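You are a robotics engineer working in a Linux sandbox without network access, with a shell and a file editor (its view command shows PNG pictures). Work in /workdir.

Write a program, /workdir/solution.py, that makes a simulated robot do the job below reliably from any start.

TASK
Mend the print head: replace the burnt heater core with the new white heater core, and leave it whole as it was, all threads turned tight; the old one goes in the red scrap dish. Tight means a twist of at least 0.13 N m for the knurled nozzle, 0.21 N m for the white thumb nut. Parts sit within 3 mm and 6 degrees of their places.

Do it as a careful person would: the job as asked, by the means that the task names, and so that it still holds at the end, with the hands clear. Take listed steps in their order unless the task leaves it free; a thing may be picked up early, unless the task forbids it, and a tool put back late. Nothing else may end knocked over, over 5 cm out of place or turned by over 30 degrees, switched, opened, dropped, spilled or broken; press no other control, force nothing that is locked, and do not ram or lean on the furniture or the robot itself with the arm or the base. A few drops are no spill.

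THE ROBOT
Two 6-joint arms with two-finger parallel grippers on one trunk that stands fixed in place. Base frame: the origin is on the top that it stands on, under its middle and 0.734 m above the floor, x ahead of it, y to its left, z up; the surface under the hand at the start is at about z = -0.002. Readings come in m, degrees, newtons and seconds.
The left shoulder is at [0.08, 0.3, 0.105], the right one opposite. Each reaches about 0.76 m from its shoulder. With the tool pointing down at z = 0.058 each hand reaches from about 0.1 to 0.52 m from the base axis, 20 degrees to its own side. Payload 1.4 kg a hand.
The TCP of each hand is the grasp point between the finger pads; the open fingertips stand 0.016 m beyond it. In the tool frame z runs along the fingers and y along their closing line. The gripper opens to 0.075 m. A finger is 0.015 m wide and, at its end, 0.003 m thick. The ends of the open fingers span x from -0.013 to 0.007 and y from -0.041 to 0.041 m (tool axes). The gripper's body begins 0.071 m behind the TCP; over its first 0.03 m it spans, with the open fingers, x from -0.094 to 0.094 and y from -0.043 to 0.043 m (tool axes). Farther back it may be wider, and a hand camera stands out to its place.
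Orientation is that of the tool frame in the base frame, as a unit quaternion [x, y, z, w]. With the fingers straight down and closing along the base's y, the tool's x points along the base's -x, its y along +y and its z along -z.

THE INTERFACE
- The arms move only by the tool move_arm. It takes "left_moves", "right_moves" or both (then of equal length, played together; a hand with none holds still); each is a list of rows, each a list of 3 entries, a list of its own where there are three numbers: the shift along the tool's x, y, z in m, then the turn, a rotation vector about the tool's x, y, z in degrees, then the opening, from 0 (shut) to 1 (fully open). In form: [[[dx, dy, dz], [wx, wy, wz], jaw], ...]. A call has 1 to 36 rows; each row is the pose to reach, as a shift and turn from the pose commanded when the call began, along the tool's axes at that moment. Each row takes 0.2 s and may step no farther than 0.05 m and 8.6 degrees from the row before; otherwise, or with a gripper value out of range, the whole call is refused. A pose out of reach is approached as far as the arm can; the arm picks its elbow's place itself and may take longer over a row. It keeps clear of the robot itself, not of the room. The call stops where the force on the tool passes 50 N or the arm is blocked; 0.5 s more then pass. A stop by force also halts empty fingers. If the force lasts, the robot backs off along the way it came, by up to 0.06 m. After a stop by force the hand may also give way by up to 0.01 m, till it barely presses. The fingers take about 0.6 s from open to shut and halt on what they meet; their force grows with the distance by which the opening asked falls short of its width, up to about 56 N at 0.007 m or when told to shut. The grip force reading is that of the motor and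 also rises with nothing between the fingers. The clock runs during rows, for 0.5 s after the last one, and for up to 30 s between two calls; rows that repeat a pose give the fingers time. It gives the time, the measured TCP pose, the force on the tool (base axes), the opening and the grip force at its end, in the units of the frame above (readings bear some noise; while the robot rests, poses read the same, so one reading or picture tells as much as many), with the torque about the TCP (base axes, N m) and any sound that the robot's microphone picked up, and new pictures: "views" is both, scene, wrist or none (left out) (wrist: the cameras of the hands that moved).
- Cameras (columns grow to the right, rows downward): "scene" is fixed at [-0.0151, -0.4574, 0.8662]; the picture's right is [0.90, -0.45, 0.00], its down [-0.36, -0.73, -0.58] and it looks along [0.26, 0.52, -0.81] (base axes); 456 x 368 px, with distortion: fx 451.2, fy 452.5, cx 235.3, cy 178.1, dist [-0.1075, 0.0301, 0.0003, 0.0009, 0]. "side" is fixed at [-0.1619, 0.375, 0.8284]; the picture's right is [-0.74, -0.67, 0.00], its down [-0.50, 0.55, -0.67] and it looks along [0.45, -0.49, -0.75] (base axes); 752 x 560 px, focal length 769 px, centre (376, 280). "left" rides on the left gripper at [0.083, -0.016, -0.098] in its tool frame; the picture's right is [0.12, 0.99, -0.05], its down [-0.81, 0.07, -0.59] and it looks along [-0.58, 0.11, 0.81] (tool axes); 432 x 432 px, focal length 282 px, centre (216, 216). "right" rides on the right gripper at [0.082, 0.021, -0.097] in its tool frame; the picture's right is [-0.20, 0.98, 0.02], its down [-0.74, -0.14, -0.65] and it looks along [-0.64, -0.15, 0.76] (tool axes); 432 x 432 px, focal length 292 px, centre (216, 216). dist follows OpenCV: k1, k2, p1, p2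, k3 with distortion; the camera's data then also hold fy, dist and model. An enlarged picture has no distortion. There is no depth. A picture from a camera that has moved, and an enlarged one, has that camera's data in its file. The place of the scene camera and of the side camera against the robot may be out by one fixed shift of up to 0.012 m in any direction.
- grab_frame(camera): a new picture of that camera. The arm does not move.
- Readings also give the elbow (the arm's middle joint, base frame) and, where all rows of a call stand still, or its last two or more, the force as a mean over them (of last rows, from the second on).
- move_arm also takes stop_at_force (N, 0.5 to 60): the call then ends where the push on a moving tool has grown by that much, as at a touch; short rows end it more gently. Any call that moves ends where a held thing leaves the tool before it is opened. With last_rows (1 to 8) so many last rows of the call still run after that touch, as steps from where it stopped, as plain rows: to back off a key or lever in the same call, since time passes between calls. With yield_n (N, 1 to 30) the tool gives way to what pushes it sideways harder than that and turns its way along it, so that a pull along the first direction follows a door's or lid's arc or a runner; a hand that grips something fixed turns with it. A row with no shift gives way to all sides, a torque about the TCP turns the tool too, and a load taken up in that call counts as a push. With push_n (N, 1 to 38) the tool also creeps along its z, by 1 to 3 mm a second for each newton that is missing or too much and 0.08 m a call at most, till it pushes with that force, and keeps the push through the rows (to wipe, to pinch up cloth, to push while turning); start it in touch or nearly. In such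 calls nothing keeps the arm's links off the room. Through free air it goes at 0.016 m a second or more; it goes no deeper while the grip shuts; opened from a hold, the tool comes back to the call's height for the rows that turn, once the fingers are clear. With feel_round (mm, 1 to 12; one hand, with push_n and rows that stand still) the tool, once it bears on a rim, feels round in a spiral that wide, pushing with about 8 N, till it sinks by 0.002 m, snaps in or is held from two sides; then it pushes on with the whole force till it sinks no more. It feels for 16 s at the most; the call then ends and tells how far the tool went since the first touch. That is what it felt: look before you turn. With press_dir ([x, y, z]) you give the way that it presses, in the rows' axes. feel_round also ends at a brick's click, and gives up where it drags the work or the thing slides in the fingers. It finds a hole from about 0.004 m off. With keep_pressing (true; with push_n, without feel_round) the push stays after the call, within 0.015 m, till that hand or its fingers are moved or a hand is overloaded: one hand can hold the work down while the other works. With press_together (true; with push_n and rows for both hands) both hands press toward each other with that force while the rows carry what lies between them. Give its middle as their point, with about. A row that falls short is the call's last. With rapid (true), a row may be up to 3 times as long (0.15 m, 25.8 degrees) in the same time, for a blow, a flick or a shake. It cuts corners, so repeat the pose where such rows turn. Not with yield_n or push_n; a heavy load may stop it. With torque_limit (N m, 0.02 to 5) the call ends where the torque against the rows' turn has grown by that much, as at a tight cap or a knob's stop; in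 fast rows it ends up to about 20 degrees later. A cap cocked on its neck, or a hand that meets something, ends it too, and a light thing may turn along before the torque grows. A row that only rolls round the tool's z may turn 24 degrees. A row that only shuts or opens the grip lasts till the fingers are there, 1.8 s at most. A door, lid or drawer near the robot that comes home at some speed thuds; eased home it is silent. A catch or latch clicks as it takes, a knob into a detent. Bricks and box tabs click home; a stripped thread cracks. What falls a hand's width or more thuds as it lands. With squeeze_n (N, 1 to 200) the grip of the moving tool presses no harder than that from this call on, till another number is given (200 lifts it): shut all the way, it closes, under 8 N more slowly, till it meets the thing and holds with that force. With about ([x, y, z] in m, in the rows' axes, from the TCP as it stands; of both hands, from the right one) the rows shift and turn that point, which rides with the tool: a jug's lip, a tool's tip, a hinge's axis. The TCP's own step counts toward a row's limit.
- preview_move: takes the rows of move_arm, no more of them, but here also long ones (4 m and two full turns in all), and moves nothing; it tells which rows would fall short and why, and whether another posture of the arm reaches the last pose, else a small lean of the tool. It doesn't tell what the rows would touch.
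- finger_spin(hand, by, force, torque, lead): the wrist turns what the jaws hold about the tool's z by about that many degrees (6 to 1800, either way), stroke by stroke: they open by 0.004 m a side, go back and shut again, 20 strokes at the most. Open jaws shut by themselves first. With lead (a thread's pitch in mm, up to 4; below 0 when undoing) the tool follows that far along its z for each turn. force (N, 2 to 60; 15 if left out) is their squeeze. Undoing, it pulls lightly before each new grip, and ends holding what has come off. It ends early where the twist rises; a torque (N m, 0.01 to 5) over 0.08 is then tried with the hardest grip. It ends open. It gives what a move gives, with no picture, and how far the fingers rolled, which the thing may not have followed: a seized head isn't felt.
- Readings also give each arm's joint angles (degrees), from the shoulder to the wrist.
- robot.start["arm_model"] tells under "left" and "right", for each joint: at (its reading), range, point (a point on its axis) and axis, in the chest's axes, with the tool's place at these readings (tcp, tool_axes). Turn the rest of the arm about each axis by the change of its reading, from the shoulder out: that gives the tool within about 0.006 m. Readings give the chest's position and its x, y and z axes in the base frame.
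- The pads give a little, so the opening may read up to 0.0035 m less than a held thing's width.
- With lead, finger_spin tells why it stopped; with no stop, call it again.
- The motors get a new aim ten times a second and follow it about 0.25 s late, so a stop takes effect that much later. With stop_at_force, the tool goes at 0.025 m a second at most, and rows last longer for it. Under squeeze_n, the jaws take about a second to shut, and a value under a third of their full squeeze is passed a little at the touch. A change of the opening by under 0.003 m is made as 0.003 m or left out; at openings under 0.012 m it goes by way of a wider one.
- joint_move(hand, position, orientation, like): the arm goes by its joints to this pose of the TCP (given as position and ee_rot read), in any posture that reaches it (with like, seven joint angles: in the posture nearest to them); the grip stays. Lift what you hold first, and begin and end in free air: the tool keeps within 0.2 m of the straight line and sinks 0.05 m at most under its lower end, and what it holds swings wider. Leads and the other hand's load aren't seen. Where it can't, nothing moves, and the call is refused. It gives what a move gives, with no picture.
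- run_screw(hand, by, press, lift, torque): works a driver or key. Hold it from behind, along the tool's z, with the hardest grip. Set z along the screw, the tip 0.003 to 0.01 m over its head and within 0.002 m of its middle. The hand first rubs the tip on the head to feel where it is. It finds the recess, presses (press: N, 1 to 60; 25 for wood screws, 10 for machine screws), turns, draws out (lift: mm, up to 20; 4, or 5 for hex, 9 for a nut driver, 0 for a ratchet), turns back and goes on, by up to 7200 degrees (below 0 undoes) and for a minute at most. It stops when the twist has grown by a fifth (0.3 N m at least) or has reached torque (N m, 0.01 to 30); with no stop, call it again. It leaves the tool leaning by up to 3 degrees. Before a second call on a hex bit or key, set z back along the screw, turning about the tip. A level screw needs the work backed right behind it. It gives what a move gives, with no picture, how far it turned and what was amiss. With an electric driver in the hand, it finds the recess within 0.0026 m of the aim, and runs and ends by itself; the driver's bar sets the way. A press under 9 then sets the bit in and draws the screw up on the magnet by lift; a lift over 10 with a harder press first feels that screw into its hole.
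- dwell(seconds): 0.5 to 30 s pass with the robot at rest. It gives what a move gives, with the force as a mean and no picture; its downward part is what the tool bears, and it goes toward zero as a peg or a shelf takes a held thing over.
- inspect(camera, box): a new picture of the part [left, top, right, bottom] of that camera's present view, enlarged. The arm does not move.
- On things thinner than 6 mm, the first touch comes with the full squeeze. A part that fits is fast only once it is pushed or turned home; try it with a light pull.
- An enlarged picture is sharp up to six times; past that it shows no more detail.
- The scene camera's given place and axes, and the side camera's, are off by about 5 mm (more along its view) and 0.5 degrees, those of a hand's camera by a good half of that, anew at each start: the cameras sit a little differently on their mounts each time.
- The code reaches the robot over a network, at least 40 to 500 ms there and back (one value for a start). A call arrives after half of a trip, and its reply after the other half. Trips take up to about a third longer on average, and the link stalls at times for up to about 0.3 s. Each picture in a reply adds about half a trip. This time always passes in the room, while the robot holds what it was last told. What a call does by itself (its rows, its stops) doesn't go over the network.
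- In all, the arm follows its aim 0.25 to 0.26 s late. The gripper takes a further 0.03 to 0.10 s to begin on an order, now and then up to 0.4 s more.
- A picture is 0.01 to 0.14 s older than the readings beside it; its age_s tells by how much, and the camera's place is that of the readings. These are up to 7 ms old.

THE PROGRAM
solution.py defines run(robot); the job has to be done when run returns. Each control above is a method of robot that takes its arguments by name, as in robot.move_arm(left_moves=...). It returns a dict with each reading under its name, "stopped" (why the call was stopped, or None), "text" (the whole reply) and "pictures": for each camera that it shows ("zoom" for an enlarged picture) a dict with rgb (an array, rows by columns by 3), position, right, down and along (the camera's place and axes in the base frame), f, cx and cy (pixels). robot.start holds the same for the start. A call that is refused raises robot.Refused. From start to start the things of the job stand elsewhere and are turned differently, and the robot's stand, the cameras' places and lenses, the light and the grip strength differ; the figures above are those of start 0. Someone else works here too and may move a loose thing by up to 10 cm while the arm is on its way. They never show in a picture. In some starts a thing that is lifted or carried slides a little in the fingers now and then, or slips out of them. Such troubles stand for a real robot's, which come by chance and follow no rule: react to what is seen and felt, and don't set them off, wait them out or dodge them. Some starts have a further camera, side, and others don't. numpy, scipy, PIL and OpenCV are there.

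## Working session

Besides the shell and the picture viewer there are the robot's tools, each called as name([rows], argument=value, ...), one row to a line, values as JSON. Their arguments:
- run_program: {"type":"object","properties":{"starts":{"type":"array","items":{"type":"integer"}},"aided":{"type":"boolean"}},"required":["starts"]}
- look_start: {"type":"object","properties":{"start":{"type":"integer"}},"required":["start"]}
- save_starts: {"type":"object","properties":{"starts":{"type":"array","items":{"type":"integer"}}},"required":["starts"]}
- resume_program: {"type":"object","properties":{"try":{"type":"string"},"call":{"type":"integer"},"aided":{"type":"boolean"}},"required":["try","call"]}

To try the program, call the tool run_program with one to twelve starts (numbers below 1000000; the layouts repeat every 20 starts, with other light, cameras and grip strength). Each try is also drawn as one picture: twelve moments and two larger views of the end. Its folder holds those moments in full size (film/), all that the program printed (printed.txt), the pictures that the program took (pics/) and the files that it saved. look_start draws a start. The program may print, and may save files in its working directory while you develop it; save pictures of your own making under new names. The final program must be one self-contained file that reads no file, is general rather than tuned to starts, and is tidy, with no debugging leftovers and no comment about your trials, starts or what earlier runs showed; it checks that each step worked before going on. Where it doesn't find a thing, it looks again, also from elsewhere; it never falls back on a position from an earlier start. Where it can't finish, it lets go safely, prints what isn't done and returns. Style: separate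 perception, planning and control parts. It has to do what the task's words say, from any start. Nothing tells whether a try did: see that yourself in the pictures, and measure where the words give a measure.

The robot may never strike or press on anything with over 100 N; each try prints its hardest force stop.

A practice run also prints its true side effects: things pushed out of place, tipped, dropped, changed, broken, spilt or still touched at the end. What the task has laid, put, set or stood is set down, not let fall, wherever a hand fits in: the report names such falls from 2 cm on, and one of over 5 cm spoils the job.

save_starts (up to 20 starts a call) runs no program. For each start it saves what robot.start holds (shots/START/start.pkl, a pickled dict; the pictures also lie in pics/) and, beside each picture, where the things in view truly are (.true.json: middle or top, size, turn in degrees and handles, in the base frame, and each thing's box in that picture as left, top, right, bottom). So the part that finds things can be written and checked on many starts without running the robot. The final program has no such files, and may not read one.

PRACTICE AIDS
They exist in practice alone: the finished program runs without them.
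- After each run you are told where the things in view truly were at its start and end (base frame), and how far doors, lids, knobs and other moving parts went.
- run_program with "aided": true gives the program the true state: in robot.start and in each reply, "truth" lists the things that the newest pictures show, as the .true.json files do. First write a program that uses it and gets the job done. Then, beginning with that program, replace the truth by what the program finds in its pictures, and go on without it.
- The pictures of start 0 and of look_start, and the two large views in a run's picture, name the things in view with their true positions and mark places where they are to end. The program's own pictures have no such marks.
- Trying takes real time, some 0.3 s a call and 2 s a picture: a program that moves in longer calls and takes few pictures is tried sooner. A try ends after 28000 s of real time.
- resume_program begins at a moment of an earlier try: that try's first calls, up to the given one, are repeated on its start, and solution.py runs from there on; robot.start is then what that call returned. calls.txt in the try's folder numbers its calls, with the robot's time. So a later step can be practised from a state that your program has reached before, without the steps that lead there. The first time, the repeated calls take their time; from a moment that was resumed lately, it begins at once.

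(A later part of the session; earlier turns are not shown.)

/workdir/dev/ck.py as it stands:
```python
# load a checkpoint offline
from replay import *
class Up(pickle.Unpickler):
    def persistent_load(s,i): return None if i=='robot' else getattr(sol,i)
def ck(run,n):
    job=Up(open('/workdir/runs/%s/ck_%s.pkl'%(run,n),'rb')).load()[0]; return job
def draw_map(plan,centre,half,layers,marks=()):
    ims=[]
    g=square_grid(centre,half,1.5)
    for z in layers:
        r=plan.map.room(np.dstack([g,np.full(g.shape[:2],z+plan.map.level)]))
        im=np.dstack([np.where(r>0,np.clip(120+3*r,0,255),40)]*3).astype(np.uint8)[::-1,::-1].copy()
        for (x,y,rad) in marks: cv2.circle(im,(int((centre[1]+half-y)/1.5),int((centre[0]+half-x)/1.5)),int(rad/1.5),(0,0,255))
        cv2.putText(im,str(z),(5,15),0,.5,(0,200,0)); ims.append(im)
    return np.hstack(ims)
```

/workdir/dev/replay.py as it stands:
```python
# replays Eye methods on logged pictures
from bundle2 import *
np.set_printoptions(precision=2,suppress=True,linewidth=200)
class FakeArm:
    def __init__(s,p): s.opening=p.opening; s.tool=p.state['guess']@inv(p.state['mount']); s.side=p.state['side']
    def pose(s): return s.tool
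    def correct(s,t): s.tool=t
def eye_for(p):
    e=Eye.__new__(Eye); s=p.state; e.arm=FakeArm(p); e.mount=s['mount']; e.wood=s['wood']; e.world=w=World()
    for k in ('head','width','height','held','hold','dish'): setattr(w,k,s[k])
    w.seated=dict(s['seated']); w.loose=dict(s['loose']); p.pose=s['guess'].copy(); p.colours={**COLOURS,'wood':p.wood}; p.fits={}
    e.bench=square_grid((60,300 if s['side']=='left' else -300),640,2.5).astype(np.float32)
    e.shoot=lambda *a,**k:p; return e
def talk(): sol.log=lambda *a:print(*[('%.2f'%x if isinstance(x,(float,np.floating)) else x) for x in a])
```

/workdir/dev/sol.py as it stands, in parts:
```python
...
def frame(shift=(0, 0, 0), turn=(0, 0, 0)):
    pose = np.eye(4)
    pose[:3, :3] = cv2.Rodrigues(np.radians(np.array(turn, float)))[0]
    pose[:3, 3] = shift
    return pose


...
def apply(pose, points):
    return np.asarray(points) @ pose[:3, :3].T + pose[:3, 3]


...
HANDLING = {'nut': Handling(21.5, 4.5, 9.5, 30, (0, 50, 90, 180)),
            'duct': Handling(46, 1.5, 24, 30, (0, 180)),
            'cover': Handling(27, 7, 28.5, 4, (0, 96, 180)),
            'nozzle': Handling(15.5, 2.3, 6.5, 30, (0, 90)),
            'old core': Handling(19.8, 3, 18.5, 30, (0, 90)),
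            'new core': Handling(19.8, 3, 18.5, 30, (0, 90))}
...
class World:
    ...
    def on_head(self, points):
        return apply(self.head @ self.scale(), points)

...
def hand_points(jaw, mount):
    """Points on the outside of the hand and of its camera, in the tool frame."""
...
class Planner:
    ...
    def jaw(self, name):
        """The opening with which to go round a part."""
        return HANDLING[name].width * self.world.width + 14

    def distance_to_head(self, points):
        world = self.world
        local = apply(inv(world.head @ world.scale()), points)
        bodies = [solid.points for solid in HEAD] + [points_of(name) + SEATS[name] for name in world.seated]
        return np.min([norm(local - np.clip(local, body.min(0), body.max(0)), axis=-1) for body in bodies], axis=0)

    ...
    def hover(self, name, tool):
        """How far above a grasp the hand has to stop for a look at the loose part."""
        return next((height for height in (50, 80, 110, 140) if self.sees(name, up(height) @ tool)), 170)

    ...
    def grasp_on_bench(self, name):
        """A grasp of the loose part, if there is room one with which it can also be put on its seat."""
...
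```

View /workdir/pics/a.png

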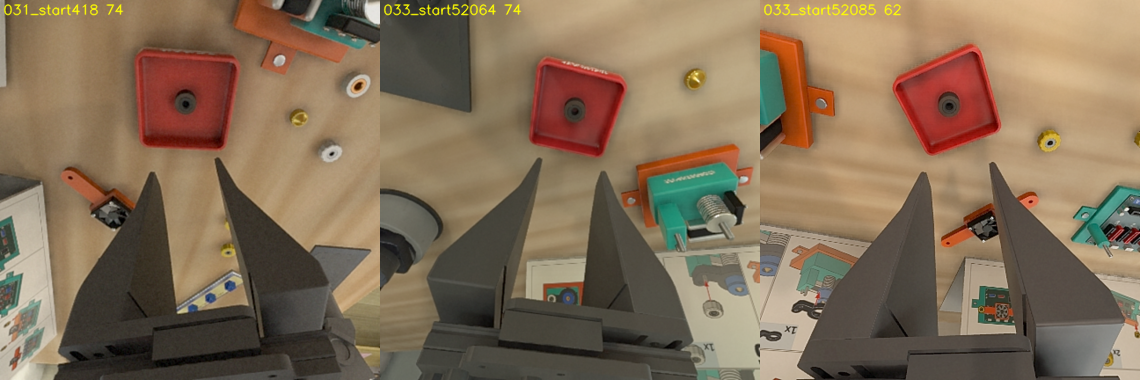

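View /workdir/runs/033_start52064/film.png

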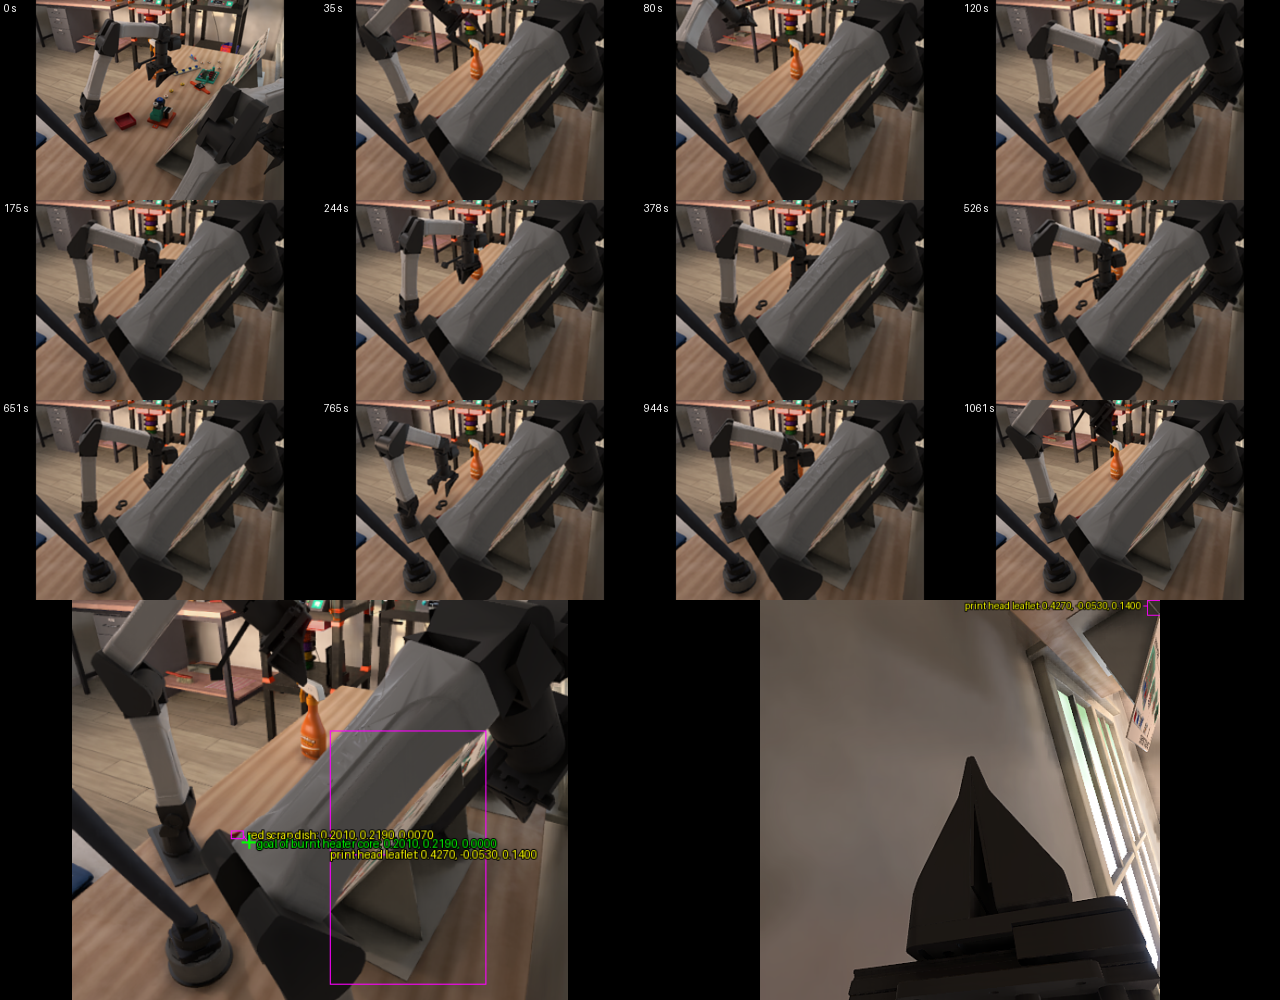

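```bash
cd /workdir/dev && cat > t28.py <<'E'
from ck import *
from multiprocessing import Pool
spots=[(x,81) for x in (-40,-10,25,55)]+[(x,-53) for x in (-40,-10,25,55)]+[(-59,-20),(-59,45),(79,-20),(79,45),(-81,14),(100,14)]
def one(a):
    run,extra=a
    job=ck(run,8); w=job.worker; pl=w.plan; W=w.world; name='new core'; out=[]
    W.loose={}; W.dish=np.array([900,900.])
    pl.jaw=lambda n:HANDLING[n].width*W.width+extra
    for s in spots:
        W.loose[name]=frame(W.on_head((*s,-1)))
        t=pl.grasp_on_bench(name); d=pl.distance_to_head(apply(t,hand_points(pl.jaw(name),pl.mount))).min()
        out.append('%2d/%3d'%(d,pl.hover(name,t)))
    return run[-5:]+' %2d '%extra+' '.join(out)
if __name__=='__main__':
    print('        ',*['%3d,%-3d'%s for s in spots],sep='')
    with Pool(6) as p: print('\n'.join(p.map(one,[(r,e) for r in sys.argv[1:] for e in (14,7)])))
E
python3 t28.py 033_start52000 033_start52128 033_start52064 033_start52149 033_start52170 033_start52219 031_start417
```

```text
        -40,81 -10,81  25,81  55,81 -40,-53-10,-53 25,-53 55,-53-59,-20-59,45  79,-20 79,45 -81,14 100,14 
52000 14 12/ 50  8/ 80  8/ 50  7/ 50 17/ 50  6/ 50 13/ 50 17/ 50  3/ 50  2/ 50  5/ 50  4/ 50 12/ 50  9/ 50
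52000  7 11/ 50  7/ 50  8/ 50  8/ 50 16/ 50  7/ 50  6/ 50 17/ 50  5/ 50  4/ 50  7/ 50  3/ 50 11/ 50  9/ 50
52128 14 15/ 50  8/ 80  9/ 80  7/ 50 10/ 50  6/ 50 10/ 80 10/ 50  1/ 50  0/ 50  4/ 50  5/ 50 12/ 50 16/ 50
52128  7 14/ 50  9/ 80 10/ 80  7/ 50 10/ 50  7/ 50  6/ 50 10/ 50  4/ 50  2/ 50  4/ 50  6/ 50 10/ 50 14/ 50
52064 14  6/ 50 10/110 11/ 50  9/ 50 15/ 50 15/ 50 13/ 50 16/ 50  5/ 50  2/ 50  5/ 50  4/ 50  9/ 50 13/ 50
52064  7  6/ 50  8/ 50  8/ 50  6/ 50 13/ 50 15/ 50 14/ 50 14/ 50  7/ 50  4/ 50  7/ 50  4/ 50  8/ 50 11/ 50
52149 14 13/ 50 10/ 80  9/ 50  8/ 50 18/ 50 14/ 50 13/ 50 17/ 50  3/ 50  0/ 50  5/ 50  3/ 50 12/ 50  9/ 50
52149  7 13/ 50  5/ 50 10/ 50  5/ 50 15/ 50 14/ 50 13/ 50 16/ 50  5/ 50  3/ 50  7/ 50  2/ 50 10/ 50  9/ 50
52170 14 10/ 50  7/ 50  8/ 80  9/ 50 11/ 50 10/ 50  9/ 50  9/ 50  1/ 50  0/ 50  6/ 50  4/ 50 12/ 50 16/ 50
52170  7 15/ 50  8/ 50  8/ 80  9/ 50 11/ 50 10/ 50 10/ 50  9/ 50  4/ 50  1/ 50  7/ 50  4/ 50 10/ 50 10/ 50
52219 14  7/ 50  7/110  8/ 80  6/ 50 14/ 50 12/ 50 10/ 50 16/ 50  3/ 50  1/ 50  5/ 50  5/ 50 14/ 50  8/ 50
52219  7  4/ 50  5/ 50  6/ 50  7/ 50 12/ 50 12/ 50 10/ 50 15/ 50  5/ 50  4/ 50  5/ 50  3/ 50 13/ 50  8/ 50
rt417 14  9/ 50  7/ 50  8/140  6/ 50 14/ 50 12/ 50 10/ 50  8/ 50  6/ 50  4/ 50  2/ 50  0/ 50  8/ 50  6/ 50
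rt417  7  5/ 50  7/ 50  6/ 50  7/ 50 12/ 50 13/ 50 10/ 50  6/ 50  7/ 50  3/ 50  5/ 50  2/ 50  8/ 50  5/ 50
```

```bash
cd /workdir && ls && wc -l src/* && cat dev/build.py && grep -n "def scrap" -A40 src/60_worker.py
```

```text
dev
old
pics
runs
shots
solution.py
src
start0
  105 src/10_geometry.py
   50 src/20_models.py
   74 src/21_shapes.py
   74 src/25_world.py
  215 src/30_tracker.py
   98 src/35_spotting.py
  203 src/38_eye.py
  121 src/40_kin.py
  267 src/45_plan.py
  146 src/50_arm.py
  419 src/60_worker.py
  115 src/70_job.py
 1887 total
import glob,re,sys,json,os
def dims():
    src=''.join(open(f).read() for f in sorted(glob.glob('/workdir/src/*.py')))
    D={k:float(v) for k,v in re.findall(r'«(\w+):([-\d.]+)»',src)}
    if os.path.exists('/workdir/dev/dims.json'): D.update({k:v for k,v in json.load(open('/workdir/dev/dims.json')).items() if k in D})
    return D
def source(dev=True):
    src=''.join(open(f).read() for f in sorted(glob.glob('/workdir/src/*.py'))); D=dims()
    src=re.sub(r'«(\w+)(:[-\d.]+)?»',lambda m:'%g'%round(D[m.group(1)],2),src)
    if not dev: src=''.join(l for l in src.splitlines(True) if '# DEV' not in l).rstrip()+'\n'
    return src
if __name__=='__main__':
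    s=source(len(sys.argv)>1)
    if len(sys.argv)>1: s+=open('/workdir/dev/hooks.py').read()+''.join(open(f).read() for f in sys.argv[1:])
    compile(s,'s','exec'); open('/workdir/solution.py','w').write(s); open('/workdir/dev/sol.py','w').write(source())
204:    def scrap(self):
205-        """Stands the held part in the dish, and sees that it is there."""
206-        world, name = self.world, self.world.held
207-        away = np.r_[world.dish - world.top()[:2], 0]
208-        middle = np.r_[world.dish, world.level() + 4]
209-        tool = self.plan.setting_down([(0, middle), (5, middle + 8 * away / norm(away))], 'dish')
210-        self.travel(up(110) @ tool)
211-        if self.over_dish(tool, middle, (110, 35), 0.8):
212-            self.set_down(tool)
213-            if self.over_dish(tool, middle, (110,), 0.55):
214-                return
215-        self.survey()
216-        if world.held or norm(world.dish - middle[:2]) > 20:
217-            raise Trouble('the dish is not where it was')
218-
219-    # ---- On the head
220-
221-    def reach_seated(self, name, grasp):
222-        """Brings the open fingers round the seated part; grasp is the tool's pose if it sits fully home."""
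223-        self.travel(up(self.plan.lift(name) + 8) @ grasp, self.plan.jaw(name))
224-        self.eye.locate()
225-        self.arm.move(up(8) @ grasp, 8)
226-        self.line_up(name, grasp)
227-
228-    def line_up(self, name, grasp):
229-        for _ in range(4):
230-            tool = up(self.eye.see_seated(name)) @ grasp
231-            miss = norm(gap(self.arm.pose(), tool)[:3])
232-            log('line up', name, self.world.seated[name], gap(self.arm.pose(), tool), 'bias', self.arm.bias)  # DEV
233-            if miss > 1:
234-                self.arm.settle(tool, 1)
235-            if miss < 2.5:
236-                self.arm.goal = tool
237-                return
238-        raise Trouble(f'the fingers do not line up with the {name}')
239-
240-    def turn(self, name, angle, rise=0.0, press=0.0):
241-        """Turns the gripped part about its stud, as far as the arm can follow and the fingers hold."""
242-        axis, count, poses = self.world.seat(name), int(abs(angle) / 15.1) + 1, []
243-        for t in np.arange(1, count + 1) / count:
244-            pose = up(rise * t) @ axis @ spin(angle * t) @ inv(axis) @ self.arm.goal
```

```bash
cd /workdir && python3 dev/build.py && wc solution.py && sed -n 1,530p solution.py
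```

```text
 1858 10824 90897 solution.py
"""Replace the heater core of a print head.

Lengths are in mm and angles in degrees; poses are 4 x 4 matrices.  The arm's readings are
only roughly true, so the hand camera fits solid models of the head, the parts and the fingers
to its pictures, and every fine move is corrected from those fits.
"""
from collections import namedtuple
from contextlib import suppress
from functools import lru_cache

import cv2
import numpy as np
from scipy.ndimage import distance_transform_edt, gaussian_filter1d
from scipy.optimize import least_squares
from scipy.spatial import ConvexHull
from scipy.spatial.transform import Rotation


class Trouble(Exception):
    """A step could not be done."""


class Slip(Trouble):
    """The fingers lost touch with what they gripped."""


class Blocked(Trouble):
    """The hand did not get where it was sent."""


# ======================================================================================
# Geometry
# ======================================================================================

inv = np.linalg.inv
norm = np.linalg.norm


def frame(shift=(0, 0, 0), turn=(0, 0, 0)):
    pose = np.eye(4)
    pose[:3, :3] = cv2.Rodrigues(np.radians(np.array(turn, float)))[0]
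    pose[:3, 3] = shift
    return pose


def up(height):
    return frame((0, 0, height))


def spin(angle):
    return frame(turn=(0, 0, angle))


def nudge(pose, x):
    """The pose shifted by x[:3] and turned by x[3:6] about its own origin, in the outer axes."""
    moved = frame(turn=x[3:6]) @ pose
    moved[:3, 3] = pose[:3, 3] + x[:3]
    return moved


def gap(a, b):
    """The nudge that takes pose b to pose a."""
    turn = Rotation.from_matrix(a[:3, :3] @ b[:3, :3].T).as_rotvec(degrees=True)
    return np.r_[a[:3, 3] - b[:3, 3], turn]


def apply(pose, points):
    return np.asarray(points) @ pose[:3, :3].T + pose[:3, 3]


def heading(vector):
    return np.degrees(np.arctan2(vector[1], vector[0]))


def tilt(pose):
    return np.degrees(np.arccos(np.clip(pose[2, 2], -1, 1)))


def lean_of(hold):
    """How far the fingers lean (see pinch) when a part with this pose in the tool is upright."""
    return np.degrees(np.arctan2(-hold[0, 2], -hold[2, 2]))


def wrap(angle):
    return (angle + 180) % 360 - 180


def line(start, end, pace):
    """Poses from start (left out) to end, at most pace apart."""
    step = gap(end, start)
    count = int(max(norm(step[:3]) / pace, norm(step[3:]) / 7)) + 1
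    return [nudge(start, step * (i + 1) / count) for i in range(count)]


def square_grid(centre, half, cell):
    steps = np.arange(-half, half + cell / 2, cell)
    return np.asarray(centre)[:2] + np.dstack(np.meshgrid(steps, steps, indexing='ij'))


def pinch(point, yaw, lean=0.0):
    """The tool pose with the fingertips at the point, the camera looking along the heading yaw
    and the fingers pointing lean degrees that way from straight down."""
    return frame(point, (0, 0, yaw)) @ frame(turn=(0, 180 - lean, 0)) @ frame((1, 0, -16))


# ======================================================================================
# Models: convex solids of one colour each.  The head and its parts are given at unit size;
# their width and height factors are measured at each start.
# ======================================================================================

COLOURS = dict(orange=(150, 55, 25), teal=(35, 125, 100), blue=(30, 60, 140), black=(38, 38, 40),
               white=(185, 180, 175), steel=(130, 128, 125), grey=(95, 92, 90), dark=(22, 22, 22),
               brass=(125, 88, 20), copper=(150, 80, 30), burnt=(55, 40, 32),
               navy=(15, 28, 70), finger=(55, 52, 50), wood=(125, 105, 65))


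class Solid:
    """The convex hull of some points; weight tells how much its outline is trusted, and sunk how deep
    inside another solid it still shows."""

    def __init__(self, colour, points, weight=1.0, sunk=0.0):
        self.colour, self.points, self.weight, self.sunk = colour, np.array(points, float), weight, sunk
        self._planes = None

    @property
    def planes(self):
        if self._planes is None:
            self._planes = np.unique(np.round(ConvexHull(self.points).equations, 6), axis=0)
        return self._planes


def lathe(profile, centre=(0, 0), sides=48):
    a = np.arange(sides) * 2 * np.pi / sides
    return np.vstack([np.c_[centre[0] + r * np.cos(a), centre[1] + r * np.sin(a), np.full(sides, z)]
                      for r, z in profile])


def rod(radius, bottom, top, centre=(0, 0), sides=48):
    return lathe([(radius, bottom), (radius, top)], centre, sides)


def inlay(colour, radius, height, weight=1.0):
    """A disc in the face of a solid; a smaller one shows through a larger one."""
    return Solid(colour, rod(radius, height - 0.02, height + 0.02), weight, 6 - radius / 2)


def block(xs, ys, zs, bevel):
    t = np.radians([0, 30, 60, 90])
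    corner = np.array([[np.cos(a) * np.cos(b), np.sin(a) * np.cos(b), np.sin(b)]
                       for a in t for b in t[:3]] + [[0, 0, 1]])
    return np.vstack([np.array([x, y, z]) + bevel * (corner - 1) * [i, j, k]
                      for x, i in zip(xs, (-1, 1)) for y, j in zip(ys, (-1, 1))
                      for z, k in zip(zs, (-1, 1))])


def head_solids():
    """The bare head: origin on the bench under the heater stud, x toward the nut's stud."""
    return [
        Solid('orange', block((-39.9, 59.6), (-33.9, 61.9), (0, 12.9), 2)),
        Solid('orange', block((-61.8, -38), (2.4, 25.7), (0, 3.25), 0.3)),
        Solid('orange', block((58, 81.5), (2.4, 25.7), (0, 3.25), 0.3)),
        Solid('steel', rod(4.3, 3.25, 6.4, (-52.2, 14.2), 24), 0.5),
        Solid('steel', rod(4.3, 3.25, 6.4, (71.8, 14.2), 24), 0.5),
        Solid('teal', block((-26, 51.9), (-24, 24.1), (12.9, 45.2), 3.1)),
        Solid('teal', block((31.3, 49.1), (-9.9, 23.1), (42, 80.3), 2)),
        Solid('steel', block((-20.6, 20.4), (24.1, 30), (12.9, 53.8), 2.1), 0.3),
        Solid('dark', block((-19.9, 19.7), (30, 46.2), (12.9, 53.1), 2.1), 0.3),
        Solid('steel', block((-20.6, 20.4), (46.2, 52.9), (12.9, 53.8), 2.1), 0.3),
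        Solid('dark', block((-20, -10.9), (-12.3, 12.3), (45.2, 67), 1), 0.1),
        Solid('steel', rod(10.6, 45.2, 74), 0.2),
        Solid('steel', rod(12.35, 74, 75.7), 0.3),
        Solid('steel', lathe([(3, 75.7), (3, 94 - 1), (2, 94)], sides=24), 0.5),
        Solid('steel', lathe([(2.5, 80.3), (2.5, 99.9 - 1), (1.5, 99.9)], (40.15, 0), 24), 0.5),
        Solid('steel', lathe([(2, 80.3), (2, 88.2 - 1), (1, 88.2)], (40.15, 16), 24), 0.3)]


def duct_solids():
    solids = []
    for i in range(24):
        a = np.radians(15 * (i + np.array([0, 0.5, 1])))
        rim = [(23.05, t) for t in a] + [(14.4, t) for t in a[::2]]
        solids.append(Solid('black', [[r * np.cos(t), r * np.sin(t), z]
                                      for r, t in rim for z in (0, 9.75)]))
    arm = [[x, y, z] for x in (17, 40) for y in (-9, 9) for z in (0, 9.75)]
    ear = np.vstack([rod(8.75, 0, 9.75, (40, y), 32) for y in (0, 16)])
    return solids + [Solid('black', arm), Solid('black', ear)]


def core_solids(colour, bush):
    return [Solid(colour, lathe([(10 - 0.5, 0), (10, 0.5), (10, 11.65 - 0.5), (10 - 0.5, 11.65)])),
            inlay(bush, 6.55, 11.35), inlay(bush, 6.55, 0.3)]


def finger_solids(side):
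    """One finger in the tool frame, with its pad at y = 0."""
    tip = [[5.84, 0, 15.45], [6.14, 1.5, 15.95], [6.14, 2.97, 15.65], [-4.79, 0, 15.34], [-4.79, 3, 15.34]]
    knee = [[6.39, 0.3, -11.6], [6.39, 7.71, -11.6], [-20.4, 0.3, -1.7], [-20.4, 3, -1.7]]
    heel = [[-47, 2.3, -30.7], [-47, 3, -55], [-47, 15, -55]]
    back = [[6.4, 20.66, -42.5], [6.4, 3, -55], [6.4, 25.6, -55]]
    mirror = np.array([1, side, 1])
    return [Solid('finger', mirror * (tip + knee)),
            Solid('finger', mirror * (knee + heel + back), 0.5),
            Solid('finger', mirror * (heel + [[-80, 3, -38], [-80, 3, -55]]), 0),
            Solid('finger', mirror * block((-47, 6), (2, 27), (-70, -55), 0), 0),
            Solid('finger', mirror * block((-90, -8), (-40, 25), (-70, -56), 0), 0)]


HEAD = head_solids()
FINGERS = {'finger -y': -1, 'finger +y': 1}
SHAPES = {
    'head': HEAD,
    **{name: finger_solids(side) for name, side in FINGERS.items()},
    'nut': [Solid('white', lathe([(10.7, 4.5), (10.7, 12.85 - 0.9), (10.7 - 0.9, 12.85)]), 0.5),
            Solid('white', rod(7, 0, 4.5), 0.3), inlay('grey', 5.5, 12.85, 0.3), inlay('dark', 2.9, 12.3),
            inlay('grey', 5.5, 0, 0.3), inlay('dark', 2.9, 0)],
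    'duct': duct_solids(),
    'cover': [Solid('blue', rod(13.52, 0, 24.8)), Solid('blue', rod(16, 0, 3.3)),
              inlay('dark', 4.75, 24.8, 0.3), inlay('navy', 10.5, 0, 0.3)],
    'nozzle': [Solid('brass', rod(7.88, 0, 8)), Solid('brass', lathe([(6.2, 8), (0.7, 15.5)]))],
    'old core': core_solids('burnt', 'burnt'),
    'new core': core_solids('white', 'copper')}
SEATS = {'nut': (40, 0, 90.3), 'duct': (0, 0, 80.3), 'cover': (0, 0, 75.7),
         'nozzle': (0, 0, 87.7), 'old core': (0, 0, 75.7), 'new core': (0, 0, 75.7)}
SHAPES['sketch of the head'] = HEAD[:3] + HEAD[5:7] + HEAD[8:9] + [
    Solid(colour, points + SEATS[name]) for name, colour, points in (
        ('duct', 'black', rod(23, 0, 10, sides=12)), ('cover', 'blue', rod(14, 0, 25, sides=12)),
        ('nut', 'white', rod(11, 4, 13, sides=12)))]


# Per part: the width across the grip, the fingertips' height above its foot, the lift that frees
# it from its seat, the squeeze (N) to carry it with, and the tilts at which it can come to rest.
Handling = namedtuple('Handling', 'width tip entry squeeze tilts')
HANDLING = {'nut': Handling(21.5, 4.5, 9.5, 30, (0, 50, 90, 180)),
            'duct': Handling(46, 1.5, 24, 30, (0, 180)),
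            'cover': Handling(27, 7, 28.5, 4, (0, 96, 180)),
            'nozzle': Handling(15.5, 2.3, 6.5, 30, (0, 90)),
            'old core': Handling(19.8, 3, 18.5, 30, (0, 90)),
            'new core': Handling(19.8, 3, 18.5, 30, (0, 90))}

# Per threaded part: its pitch, how high above its seat it rests before the thread takes, and the
# least twist (N m) at which it is tight.
Thread = namedtuple('Thread', 'pitch rest twist')
THREADS = {'nut': Thread(0.8, 5.5, 0.21), 'nozzle': Thread(1.0, 3.5, 0.13)}

HOME = 1.3  # a part that sits no higher than this above its seat is home


def rest_of(name):
    return THREADS[name].rest if name in THREADS else 0.0


def points_of(name):
    return np.vstack([solid.points for solid in SHAPES[name]])


class World:
    """What one arm knows of the work, in the frame of its own calibration."""

    def __init__(self):
        self.head, self.width, self.height = None, 0.96, 1.0
        self.seated = dict.fromkeys(('old core', 'nozzle', 'cover', 'duct', 'nut'), 0.0)  # height over the seat
        self.loose = {}                    # poses of the parts that lie about
        self.lost = {}                     # where the parts that went missing were last
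        self.held, self.hold = None, None  # the part in the hand, and its pose in the tool
        self.dish = None                   # the middle of the dish
        self.taken = []                    # spots of the bench that proved not to be free

    def scale(self, taller=0.0):
        return np.diag([self.width, self.width, self.height * (1 + taller / 100), 1])

    def level(self):
        """The height of the bench."""
        return self.head[2, 3] - 1

    def on_head(self, points):
        return apply(self.head @ self.scale(), points)

    def top(self):
        return self.on_head((15, 0, 105))

    def seat(self, name):
        return self.head @ frame(apply(self.scale(), SEATS[name]))

    def corners(self, name, pose):
        return apply(pose @ self.scale(), points_of(name))

    def middle(self, name, pose):
        part = self.corners(name, pose)
        return (part.min(0) + part.max(0)) / 2

    def lose(self, name, pose):
        """Notes that the part, last seen at this pose, may now be elsewhere."""
        self.loose.pop(name, None)
        self.lost[name] = self.middle(name, pose)

    def resting_poses(self, name, place):
        """All the ways in which the part may lie on the bench with its middle over the place."""
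        poses = [spin(yaw) @ frame(turn=(0, slant, 0)) for slant in HANDLING[name].tilts
                 for yaw in range(0, 360, 15 if name == 'duct' or slant % 180 else 360)]
        return [frame((*(place[:2] - self.middle(name, pose)[:2]), self.level() - self.corners(name, pose)[:, 2].min()))
                @ pose for pose in poses]


# ======================================================================================
# Perception: fitting models to pictures
# ======================================================================================

def tone(rgb):
    """Log colour with brightness played down: its differences hardly depend on the light."""
    mix = np.array([[0.2, 0.2, 0.2], [1, -1, 0], [0.5, 0.5, -1]], np.float32)
    return np.log(np.asarray(rgb, np.float32) + 20) @ mix.T


def wood_like(rgb, wood):
    """Which pixels have the hue of the wood, in light or in shadow."""
    def hue(colour):
        colour = np.asarray(colour, np.float32) + 3
        return np.log(colour[..., :2] / colour[..., 1:])

    rgb, own = cv2.GaussianBlur(rgb.astype(np.float32), (0, 0), 0.8), hue(wood)
    along, across = np.moveaxis(hue(rgb) @ np.array([own, own[::-1] * [-1, 1]]).T / (own @ own), 2, 0)
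    brightness = rgb.sum(2) / np.sum(wood)
    return (along > 0.7) & (along < 1.6) & (abs(across) < 0.2) & (brightness > 0.35) & (brightness < 1.8)


class Picture:
    """A picture of a hand camera; clear tells which pixels the hand leaves free."""

    def __init__(self, data, wood):
        self.rgb, self.f = np.ascontiguousarray(data['rgb'], np.uint8), data['f']
        self.centre = np.array([data['cx'], data['cy']]) - 0.5
        self.size = np.array(self.rgb.shape[1::-1])
        if data.get('dist') is not None:
            ideal = np.array([[self.f, 0, self.centre[0]], [0, self.f, self.centre[1]], [0, 0, 1]])
            lens = ideal.copy()
            lens[1, 1] = data.get('fy', self.f)
            self.rgb = cv2.undistort(self.rgb, lens, np.array(data['dist'], float), None, ideal)
        axes = Rotation.from_matrix(np.c_[data['right'], data['down'], data['along']])
        self.pose = frame(np.array(data['position']) * 1e3, axes.as_rotvec(degrees=True))
        self.woody, self.clear = wood_like(self.rgb, wood), np.ones(self.rgb.shape[:2], bool)
        self.wood = np.median(self.rgb[self.woody], axis=0) if self.woody.mean() > 0.1 else wood
        self.colours = {**COLOURS, 'wood': self.wood}

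    def silhouette(self, placed, margin):
        """Which pixels lie on the placed solids or within margin pixels of them."""
        mask = np.zeros(self.rgb.shape[:2], np.uint8)
        for solid, pose, _ in placed:
            cv2.fillConvexPoly(mask, cv2.convexHull(self.project(apply(pose, solid.points)).astype(np.int32)), 1)
        return cv2.dilate(mask, np.ones((2 * margin + 1, 2 * margin + 1))) > 0

    def from_above(self, image, grid, height):
        """What the image holds for a grid of places at this height; zero outside the picture."""
        pixels = self.pixels(np.dstack([grid, np.full(grid.shape[:2], height)])).astype(np.float32)
        return cv2.remap(image.astype(np.float32), pixels, None, cv2.INTER_LINEAR)

    def project(self, points):
        """Pixels of points in the camera's frame."""
        return self.f * points[..., :2] / np.maximum(points[..., 2:], 5) + self.centre

    def rays(self, pixels):
        flat = (np.asarray(pixels) - self.centre) / self.f
        return np.concatenate([flat, np.ones(flat.shape[:-1] + (1,))], -1)

    def pixels(self, points):
        """Pixels of points in the world."""
        return self.project(apply(inv(self.pose), points))

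    def on_level(self, pixels, height):
        """The points of the world at this height that the pixels show."""
        rays = self.rays(pixels) @ self.pose[:3, :3].T
        return self.pose[:3, 3] + rays * (height - self.pose[2, 3]) / np.minimum(rays[..., 2:], -1e-3)

    def holds(self, pixels, border=0):
        return ((pixels >= border) & (pixels <= self.size - 1 - border)).all(-1)


def solids_at(poses):
    """The placed solids (solid, pose, body) of bodies at the given poses."""
    return [(solid, pose, body) for body, pose in poses.items() for solid in SHAPES[body]]


def first_hit(picture, placed, pixels):
    """For each pixel the index of the nearest of the placed solids, or -1."""
    rays = picture.rays(pixels)
    depth, index = np.full(len(pixels), np.inf), np.full(len(pixels), -1)
    for k, (solid, pose, _) in enumerate(placed):
        corners = picture.project(apply(pose, solid.points))
        near = np.flatnonzero(((pixels >= corners.min(0)) & (pixels <= corners.max(0))).all(1))
        if not len(near):
            continue
        back, normals = inv(pose), solid.planes[:, :3]
        slope = rays[near] @ (normals @ back[:3, :3]).T
        at = -(normals @ back[:3, 3] + solid.planes[:, 3]) / np.where(slope == 0, 1e-12, slope)
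        enter, leave = np.where(slope < 0, at, 0).max(1), np.where(slope >= 0, at, np.inf).min(1)
        hit = (enter < leave) & (enter - solid.sunk < depth[near])
        depth[near[hit]], index[near[hit]] = enter[hit] - solid.sunk, k
    return index


def outline(picture, placed, wanted):
    """Samples of the visible outlines of the wanted bodies, with the change of tone across each."""
    parts = []
    for k, (solid, pose, body) in enumerate(placed):
        points = apply(pose, solid.points)
        if body not in wanted or solid.weight <= 0 or points[:, 2].min() < 10:
            continue
        corners = picture.project(points)
        i = cv2.convexHull(corners.astype(np.float32), returnPoints=False)[:, 0]
        j = np.roll(i, -1)
        sides = corners[j] - corners[i]
        lengths = norm(sides, axis=1) + 1e-9
        ends = np.r_[0, np.cumsum(lengths)]
        count = int(np.clip(ends[-1] / 5, 12, 400))
        along = (np.arange(count) + 0.5) * ends[-1] / count
        e = np.searchsorted(ends, along) - 1
        i, j, t = i[e], j[e], (along - ends[e]) / lengths[e]
        pixel = corners[i] + t[:, None] * sides[e]
        t = (t / points[j, 2] / (t / points[j, 2] + (1 - t) / points[i, 2]))[:, None]
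        parts.append(dict(solid=np.full(count, k), pixel=pixel,
                          normal=np.c_[sides[e, 1], -sides[e, 0]] / lengths[e, None],
                          point=solid.points[i] * (1 - t) + solid.points[j] * t,
                          weight=np.full(count, solid.weight), body=np.full(count, body, object)))
    if not parts:
        return None
    edges = {key: np.concatenate([p[key] for p in parts]) for key in parts[0]}
    edges = subset(edges, picture.holds(edges['pixel'], 5))
    probes = np.vstack([edges['pixel'] + d * edges['normal'] for d in (-2.5, -0.3, 0.3, 2.5)])
    deep, inside, outside, beyond = first_hit(picture, placed, probes).reshape(4, -1)
    names = np.array([solid.colour for solid, _, _ in placed] + ['wood'])
    tones = tone([picture.colours[name] for name in names])
    edges['step'] = tones[edges['solid']] - tones[beyond]
    edges = subset(edges, (inside == edges['solid']) & (names[deep] == names[inside])
                   & (names[outside] == names[beyond]) & (norm(edges['step'], axis=1) > 0.22))
    return edges if len(edges['solid']) > 5 else None


def subset(table, keep):
    return {key: column[keep] for key, column in table.items()}


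def find_edges(image, edges, reach):
    """Along each normal, the nearest change of tone of the expected kind: pixels, and which exist."""
    pixel, normal = edges['pixel'], edges['normal']
    offsets = np.arange(-int(reach) - 5, int(reach) + 5.1, 0.5)
    profile = 0
    for beside in range(-2, 3):
        start = pixel + beside * normal[:, ::-1] * [-1, 1]
        grid = (start[:, None] + offsets[None, :, None] * normal[:, None]).astype(np.float32)
        profile = profile + cv2.remap(image, grid[..., 0], grid[..., 1], cv2.INTER_LINEAR,
                                      borderMode=cv2.BORDER_REPLICATE) / 5
    change = -6 * gaussian_filter1d(tone(profile), 2.4, axis=1, order=1, mode='nearest')
    size = norm(edges['step'], axis=1)[:, None]
    like = np.einsum('nsc,nc->ns', change, edges['step'] / size)
    unlike = np.sqrt(np.maximum((change ** 2).sum(2) - like ** 2, 0))
    match = (like - 0.35 * unlike) / size
    peak = (match >= np.roll(match, 1, 1)) & (match > np.roll(match, -1, 1)) & (abs(offsets) <= reach)
    score = np.where(peak, np.minimum(match, 0.7) * np.exp(-0.5 * (offsets / reach) ** 2), 0)
    best = np.clip(score.argmax(1), 8, len(offsets) - 9)
    window = profile[np.arange(len(best))[:, None], best[:, None] + np.arange(-8, 9)]
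    contrast = window[:, 2:5].mean(1) - window[:, -5:-2].mean(1)
    slope = np.maximum(-np.diff(np.einsum('nsc,nc->ns', window, contrast), axis=1), 0)[:, 2:-2]
    slope = np.maximum(slope - 0.25 * slope.max(1, keepdims=True), 0) + 1e-9
    shift = offsets[best] + slope @ (np.arange(12) - 5.5) / 2 / slope.sum(1)
    return pixel + shift[:, None] * normal, score.max(1) > 0.13


def slide(picture, edges, reach):
    """The shift, in pixels, at which the outline meets most changes of tone."""
    small = cv2.GaussianBlur(tone(cv2.pyrDown(picture.rgb)), (0, 0), 1.5)
    reach = int(min(reach, picture.size.min()) / 2)
    slopes = np.pad(np.dstack(np.gradient(small, axis=(1, 0))), [(reach, reach), (reach, reach), (0, 0)])
    edges = subset(edges, slice(None, None, 1 + len(edges['pixel']) // 150))
    score = 0
    for (u, v), normal, step in zip((edges['pixel'] / 2).round().astype(int), edges['normal'], edges['step']):
        expected = (-4.5 * np.outer(normal, step) / (step @ step)).astype(np.float32).ravel()
        score = score + np.clip(slopes[v:v + 2 * reach + 1, u:u + 2 * reach + 1] @ expected, 0, 0.5)
    best = np.unravel_index(score.argmax(), score.shape)
    return 2.0 * (np.array(best[::-1]) - reach)


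def fit(picture, poses, wanted, spread, reaches):
    """Finds the parameters x, expected within +-spread of zero, that lay the outlines on the picture.

    poses(x) maps the names of bodies to their poses in the camera.  Gives x and the share of the
    wanted bodies' outlines that was met.
    """
    x, prior = np.zeros(len(spread)), 1 / np.square(np.array(spread, float))
    image, share = picture.rgb.astype(np.float32), 0.0
    for reach in reaches:
        edges = outline(picture, solids_at(poses(x)), wanted)
        if edges is None:
            return x, 0.0
        edges['seen'], found = find_edges(image, edges, reach)
        met = subset(edges, found)
        groups = [(body, met['body'] == body) for body in wanted]

        def misses(values):
            placed, points = poses(values), np.empty_like(met['point'])
            for body, rows in groups:
                points[rows] = apply(placed[body], met['point'][rows])
            return ((picture.project(points) - met['seen']) * met['normal']).sum(1)

        for tolerance in (reach / 2, reach / 4):
            miss, base = misses(x), x
            slopes = np.array([(misses(x + 1e-3 * e) - miss) / 1e-3 for e in np.eye(len(x))]).T
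            for _ in range(6):
                left = miss + slopes @ (x - base)
                weight = 0.3 * met['weight'] / (1 + (left / tolerance) ** 2) ** 1.5 / max(tolerance, 1) ** 2
                x = x - np.linalg.solve(slopes.T @ (slopes * weight[:, None]) + np.diag(prior),
                                        slopes.T @ (weight * left) + prior * x)
        close = abs(misses(x)) < 1.2 + picture.f / 600
        share = met['weight'][close].sum() / edges['weight'].sum()
    return x, share


# ======================================================================================
# Perception: first guesses from wide pictures
# ======================================================================================

def colours_round(picture, poses, body):
    """For a grid of pixels on and around a body: the names of the models' colours, and the colours seen."""
    placed = solids_at(poses)
    corners = np.vstack([picture.project(apply(poses[body], solid.points)) for solid in SHAPES[body]])
    pixels = corners.min(0) + square_grid((0.5, 0.5), 0.625, 0.05).reshape(-1, 2) * np.ptp(corners, axis=0)
    pixels = pixels[picture.holds(pixels)].round().astype(int)
    pixels = pixels[picture.clear[pixels[:, 1], pixels[:, 0]]]
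    names = np.array([solid.colour for solid, _, _ in placed] + ['wood'])
    return names[first_hit(picture, placed, pixels)], picture.rgb[pixels[:, 1], pixels[:, 0]]
```

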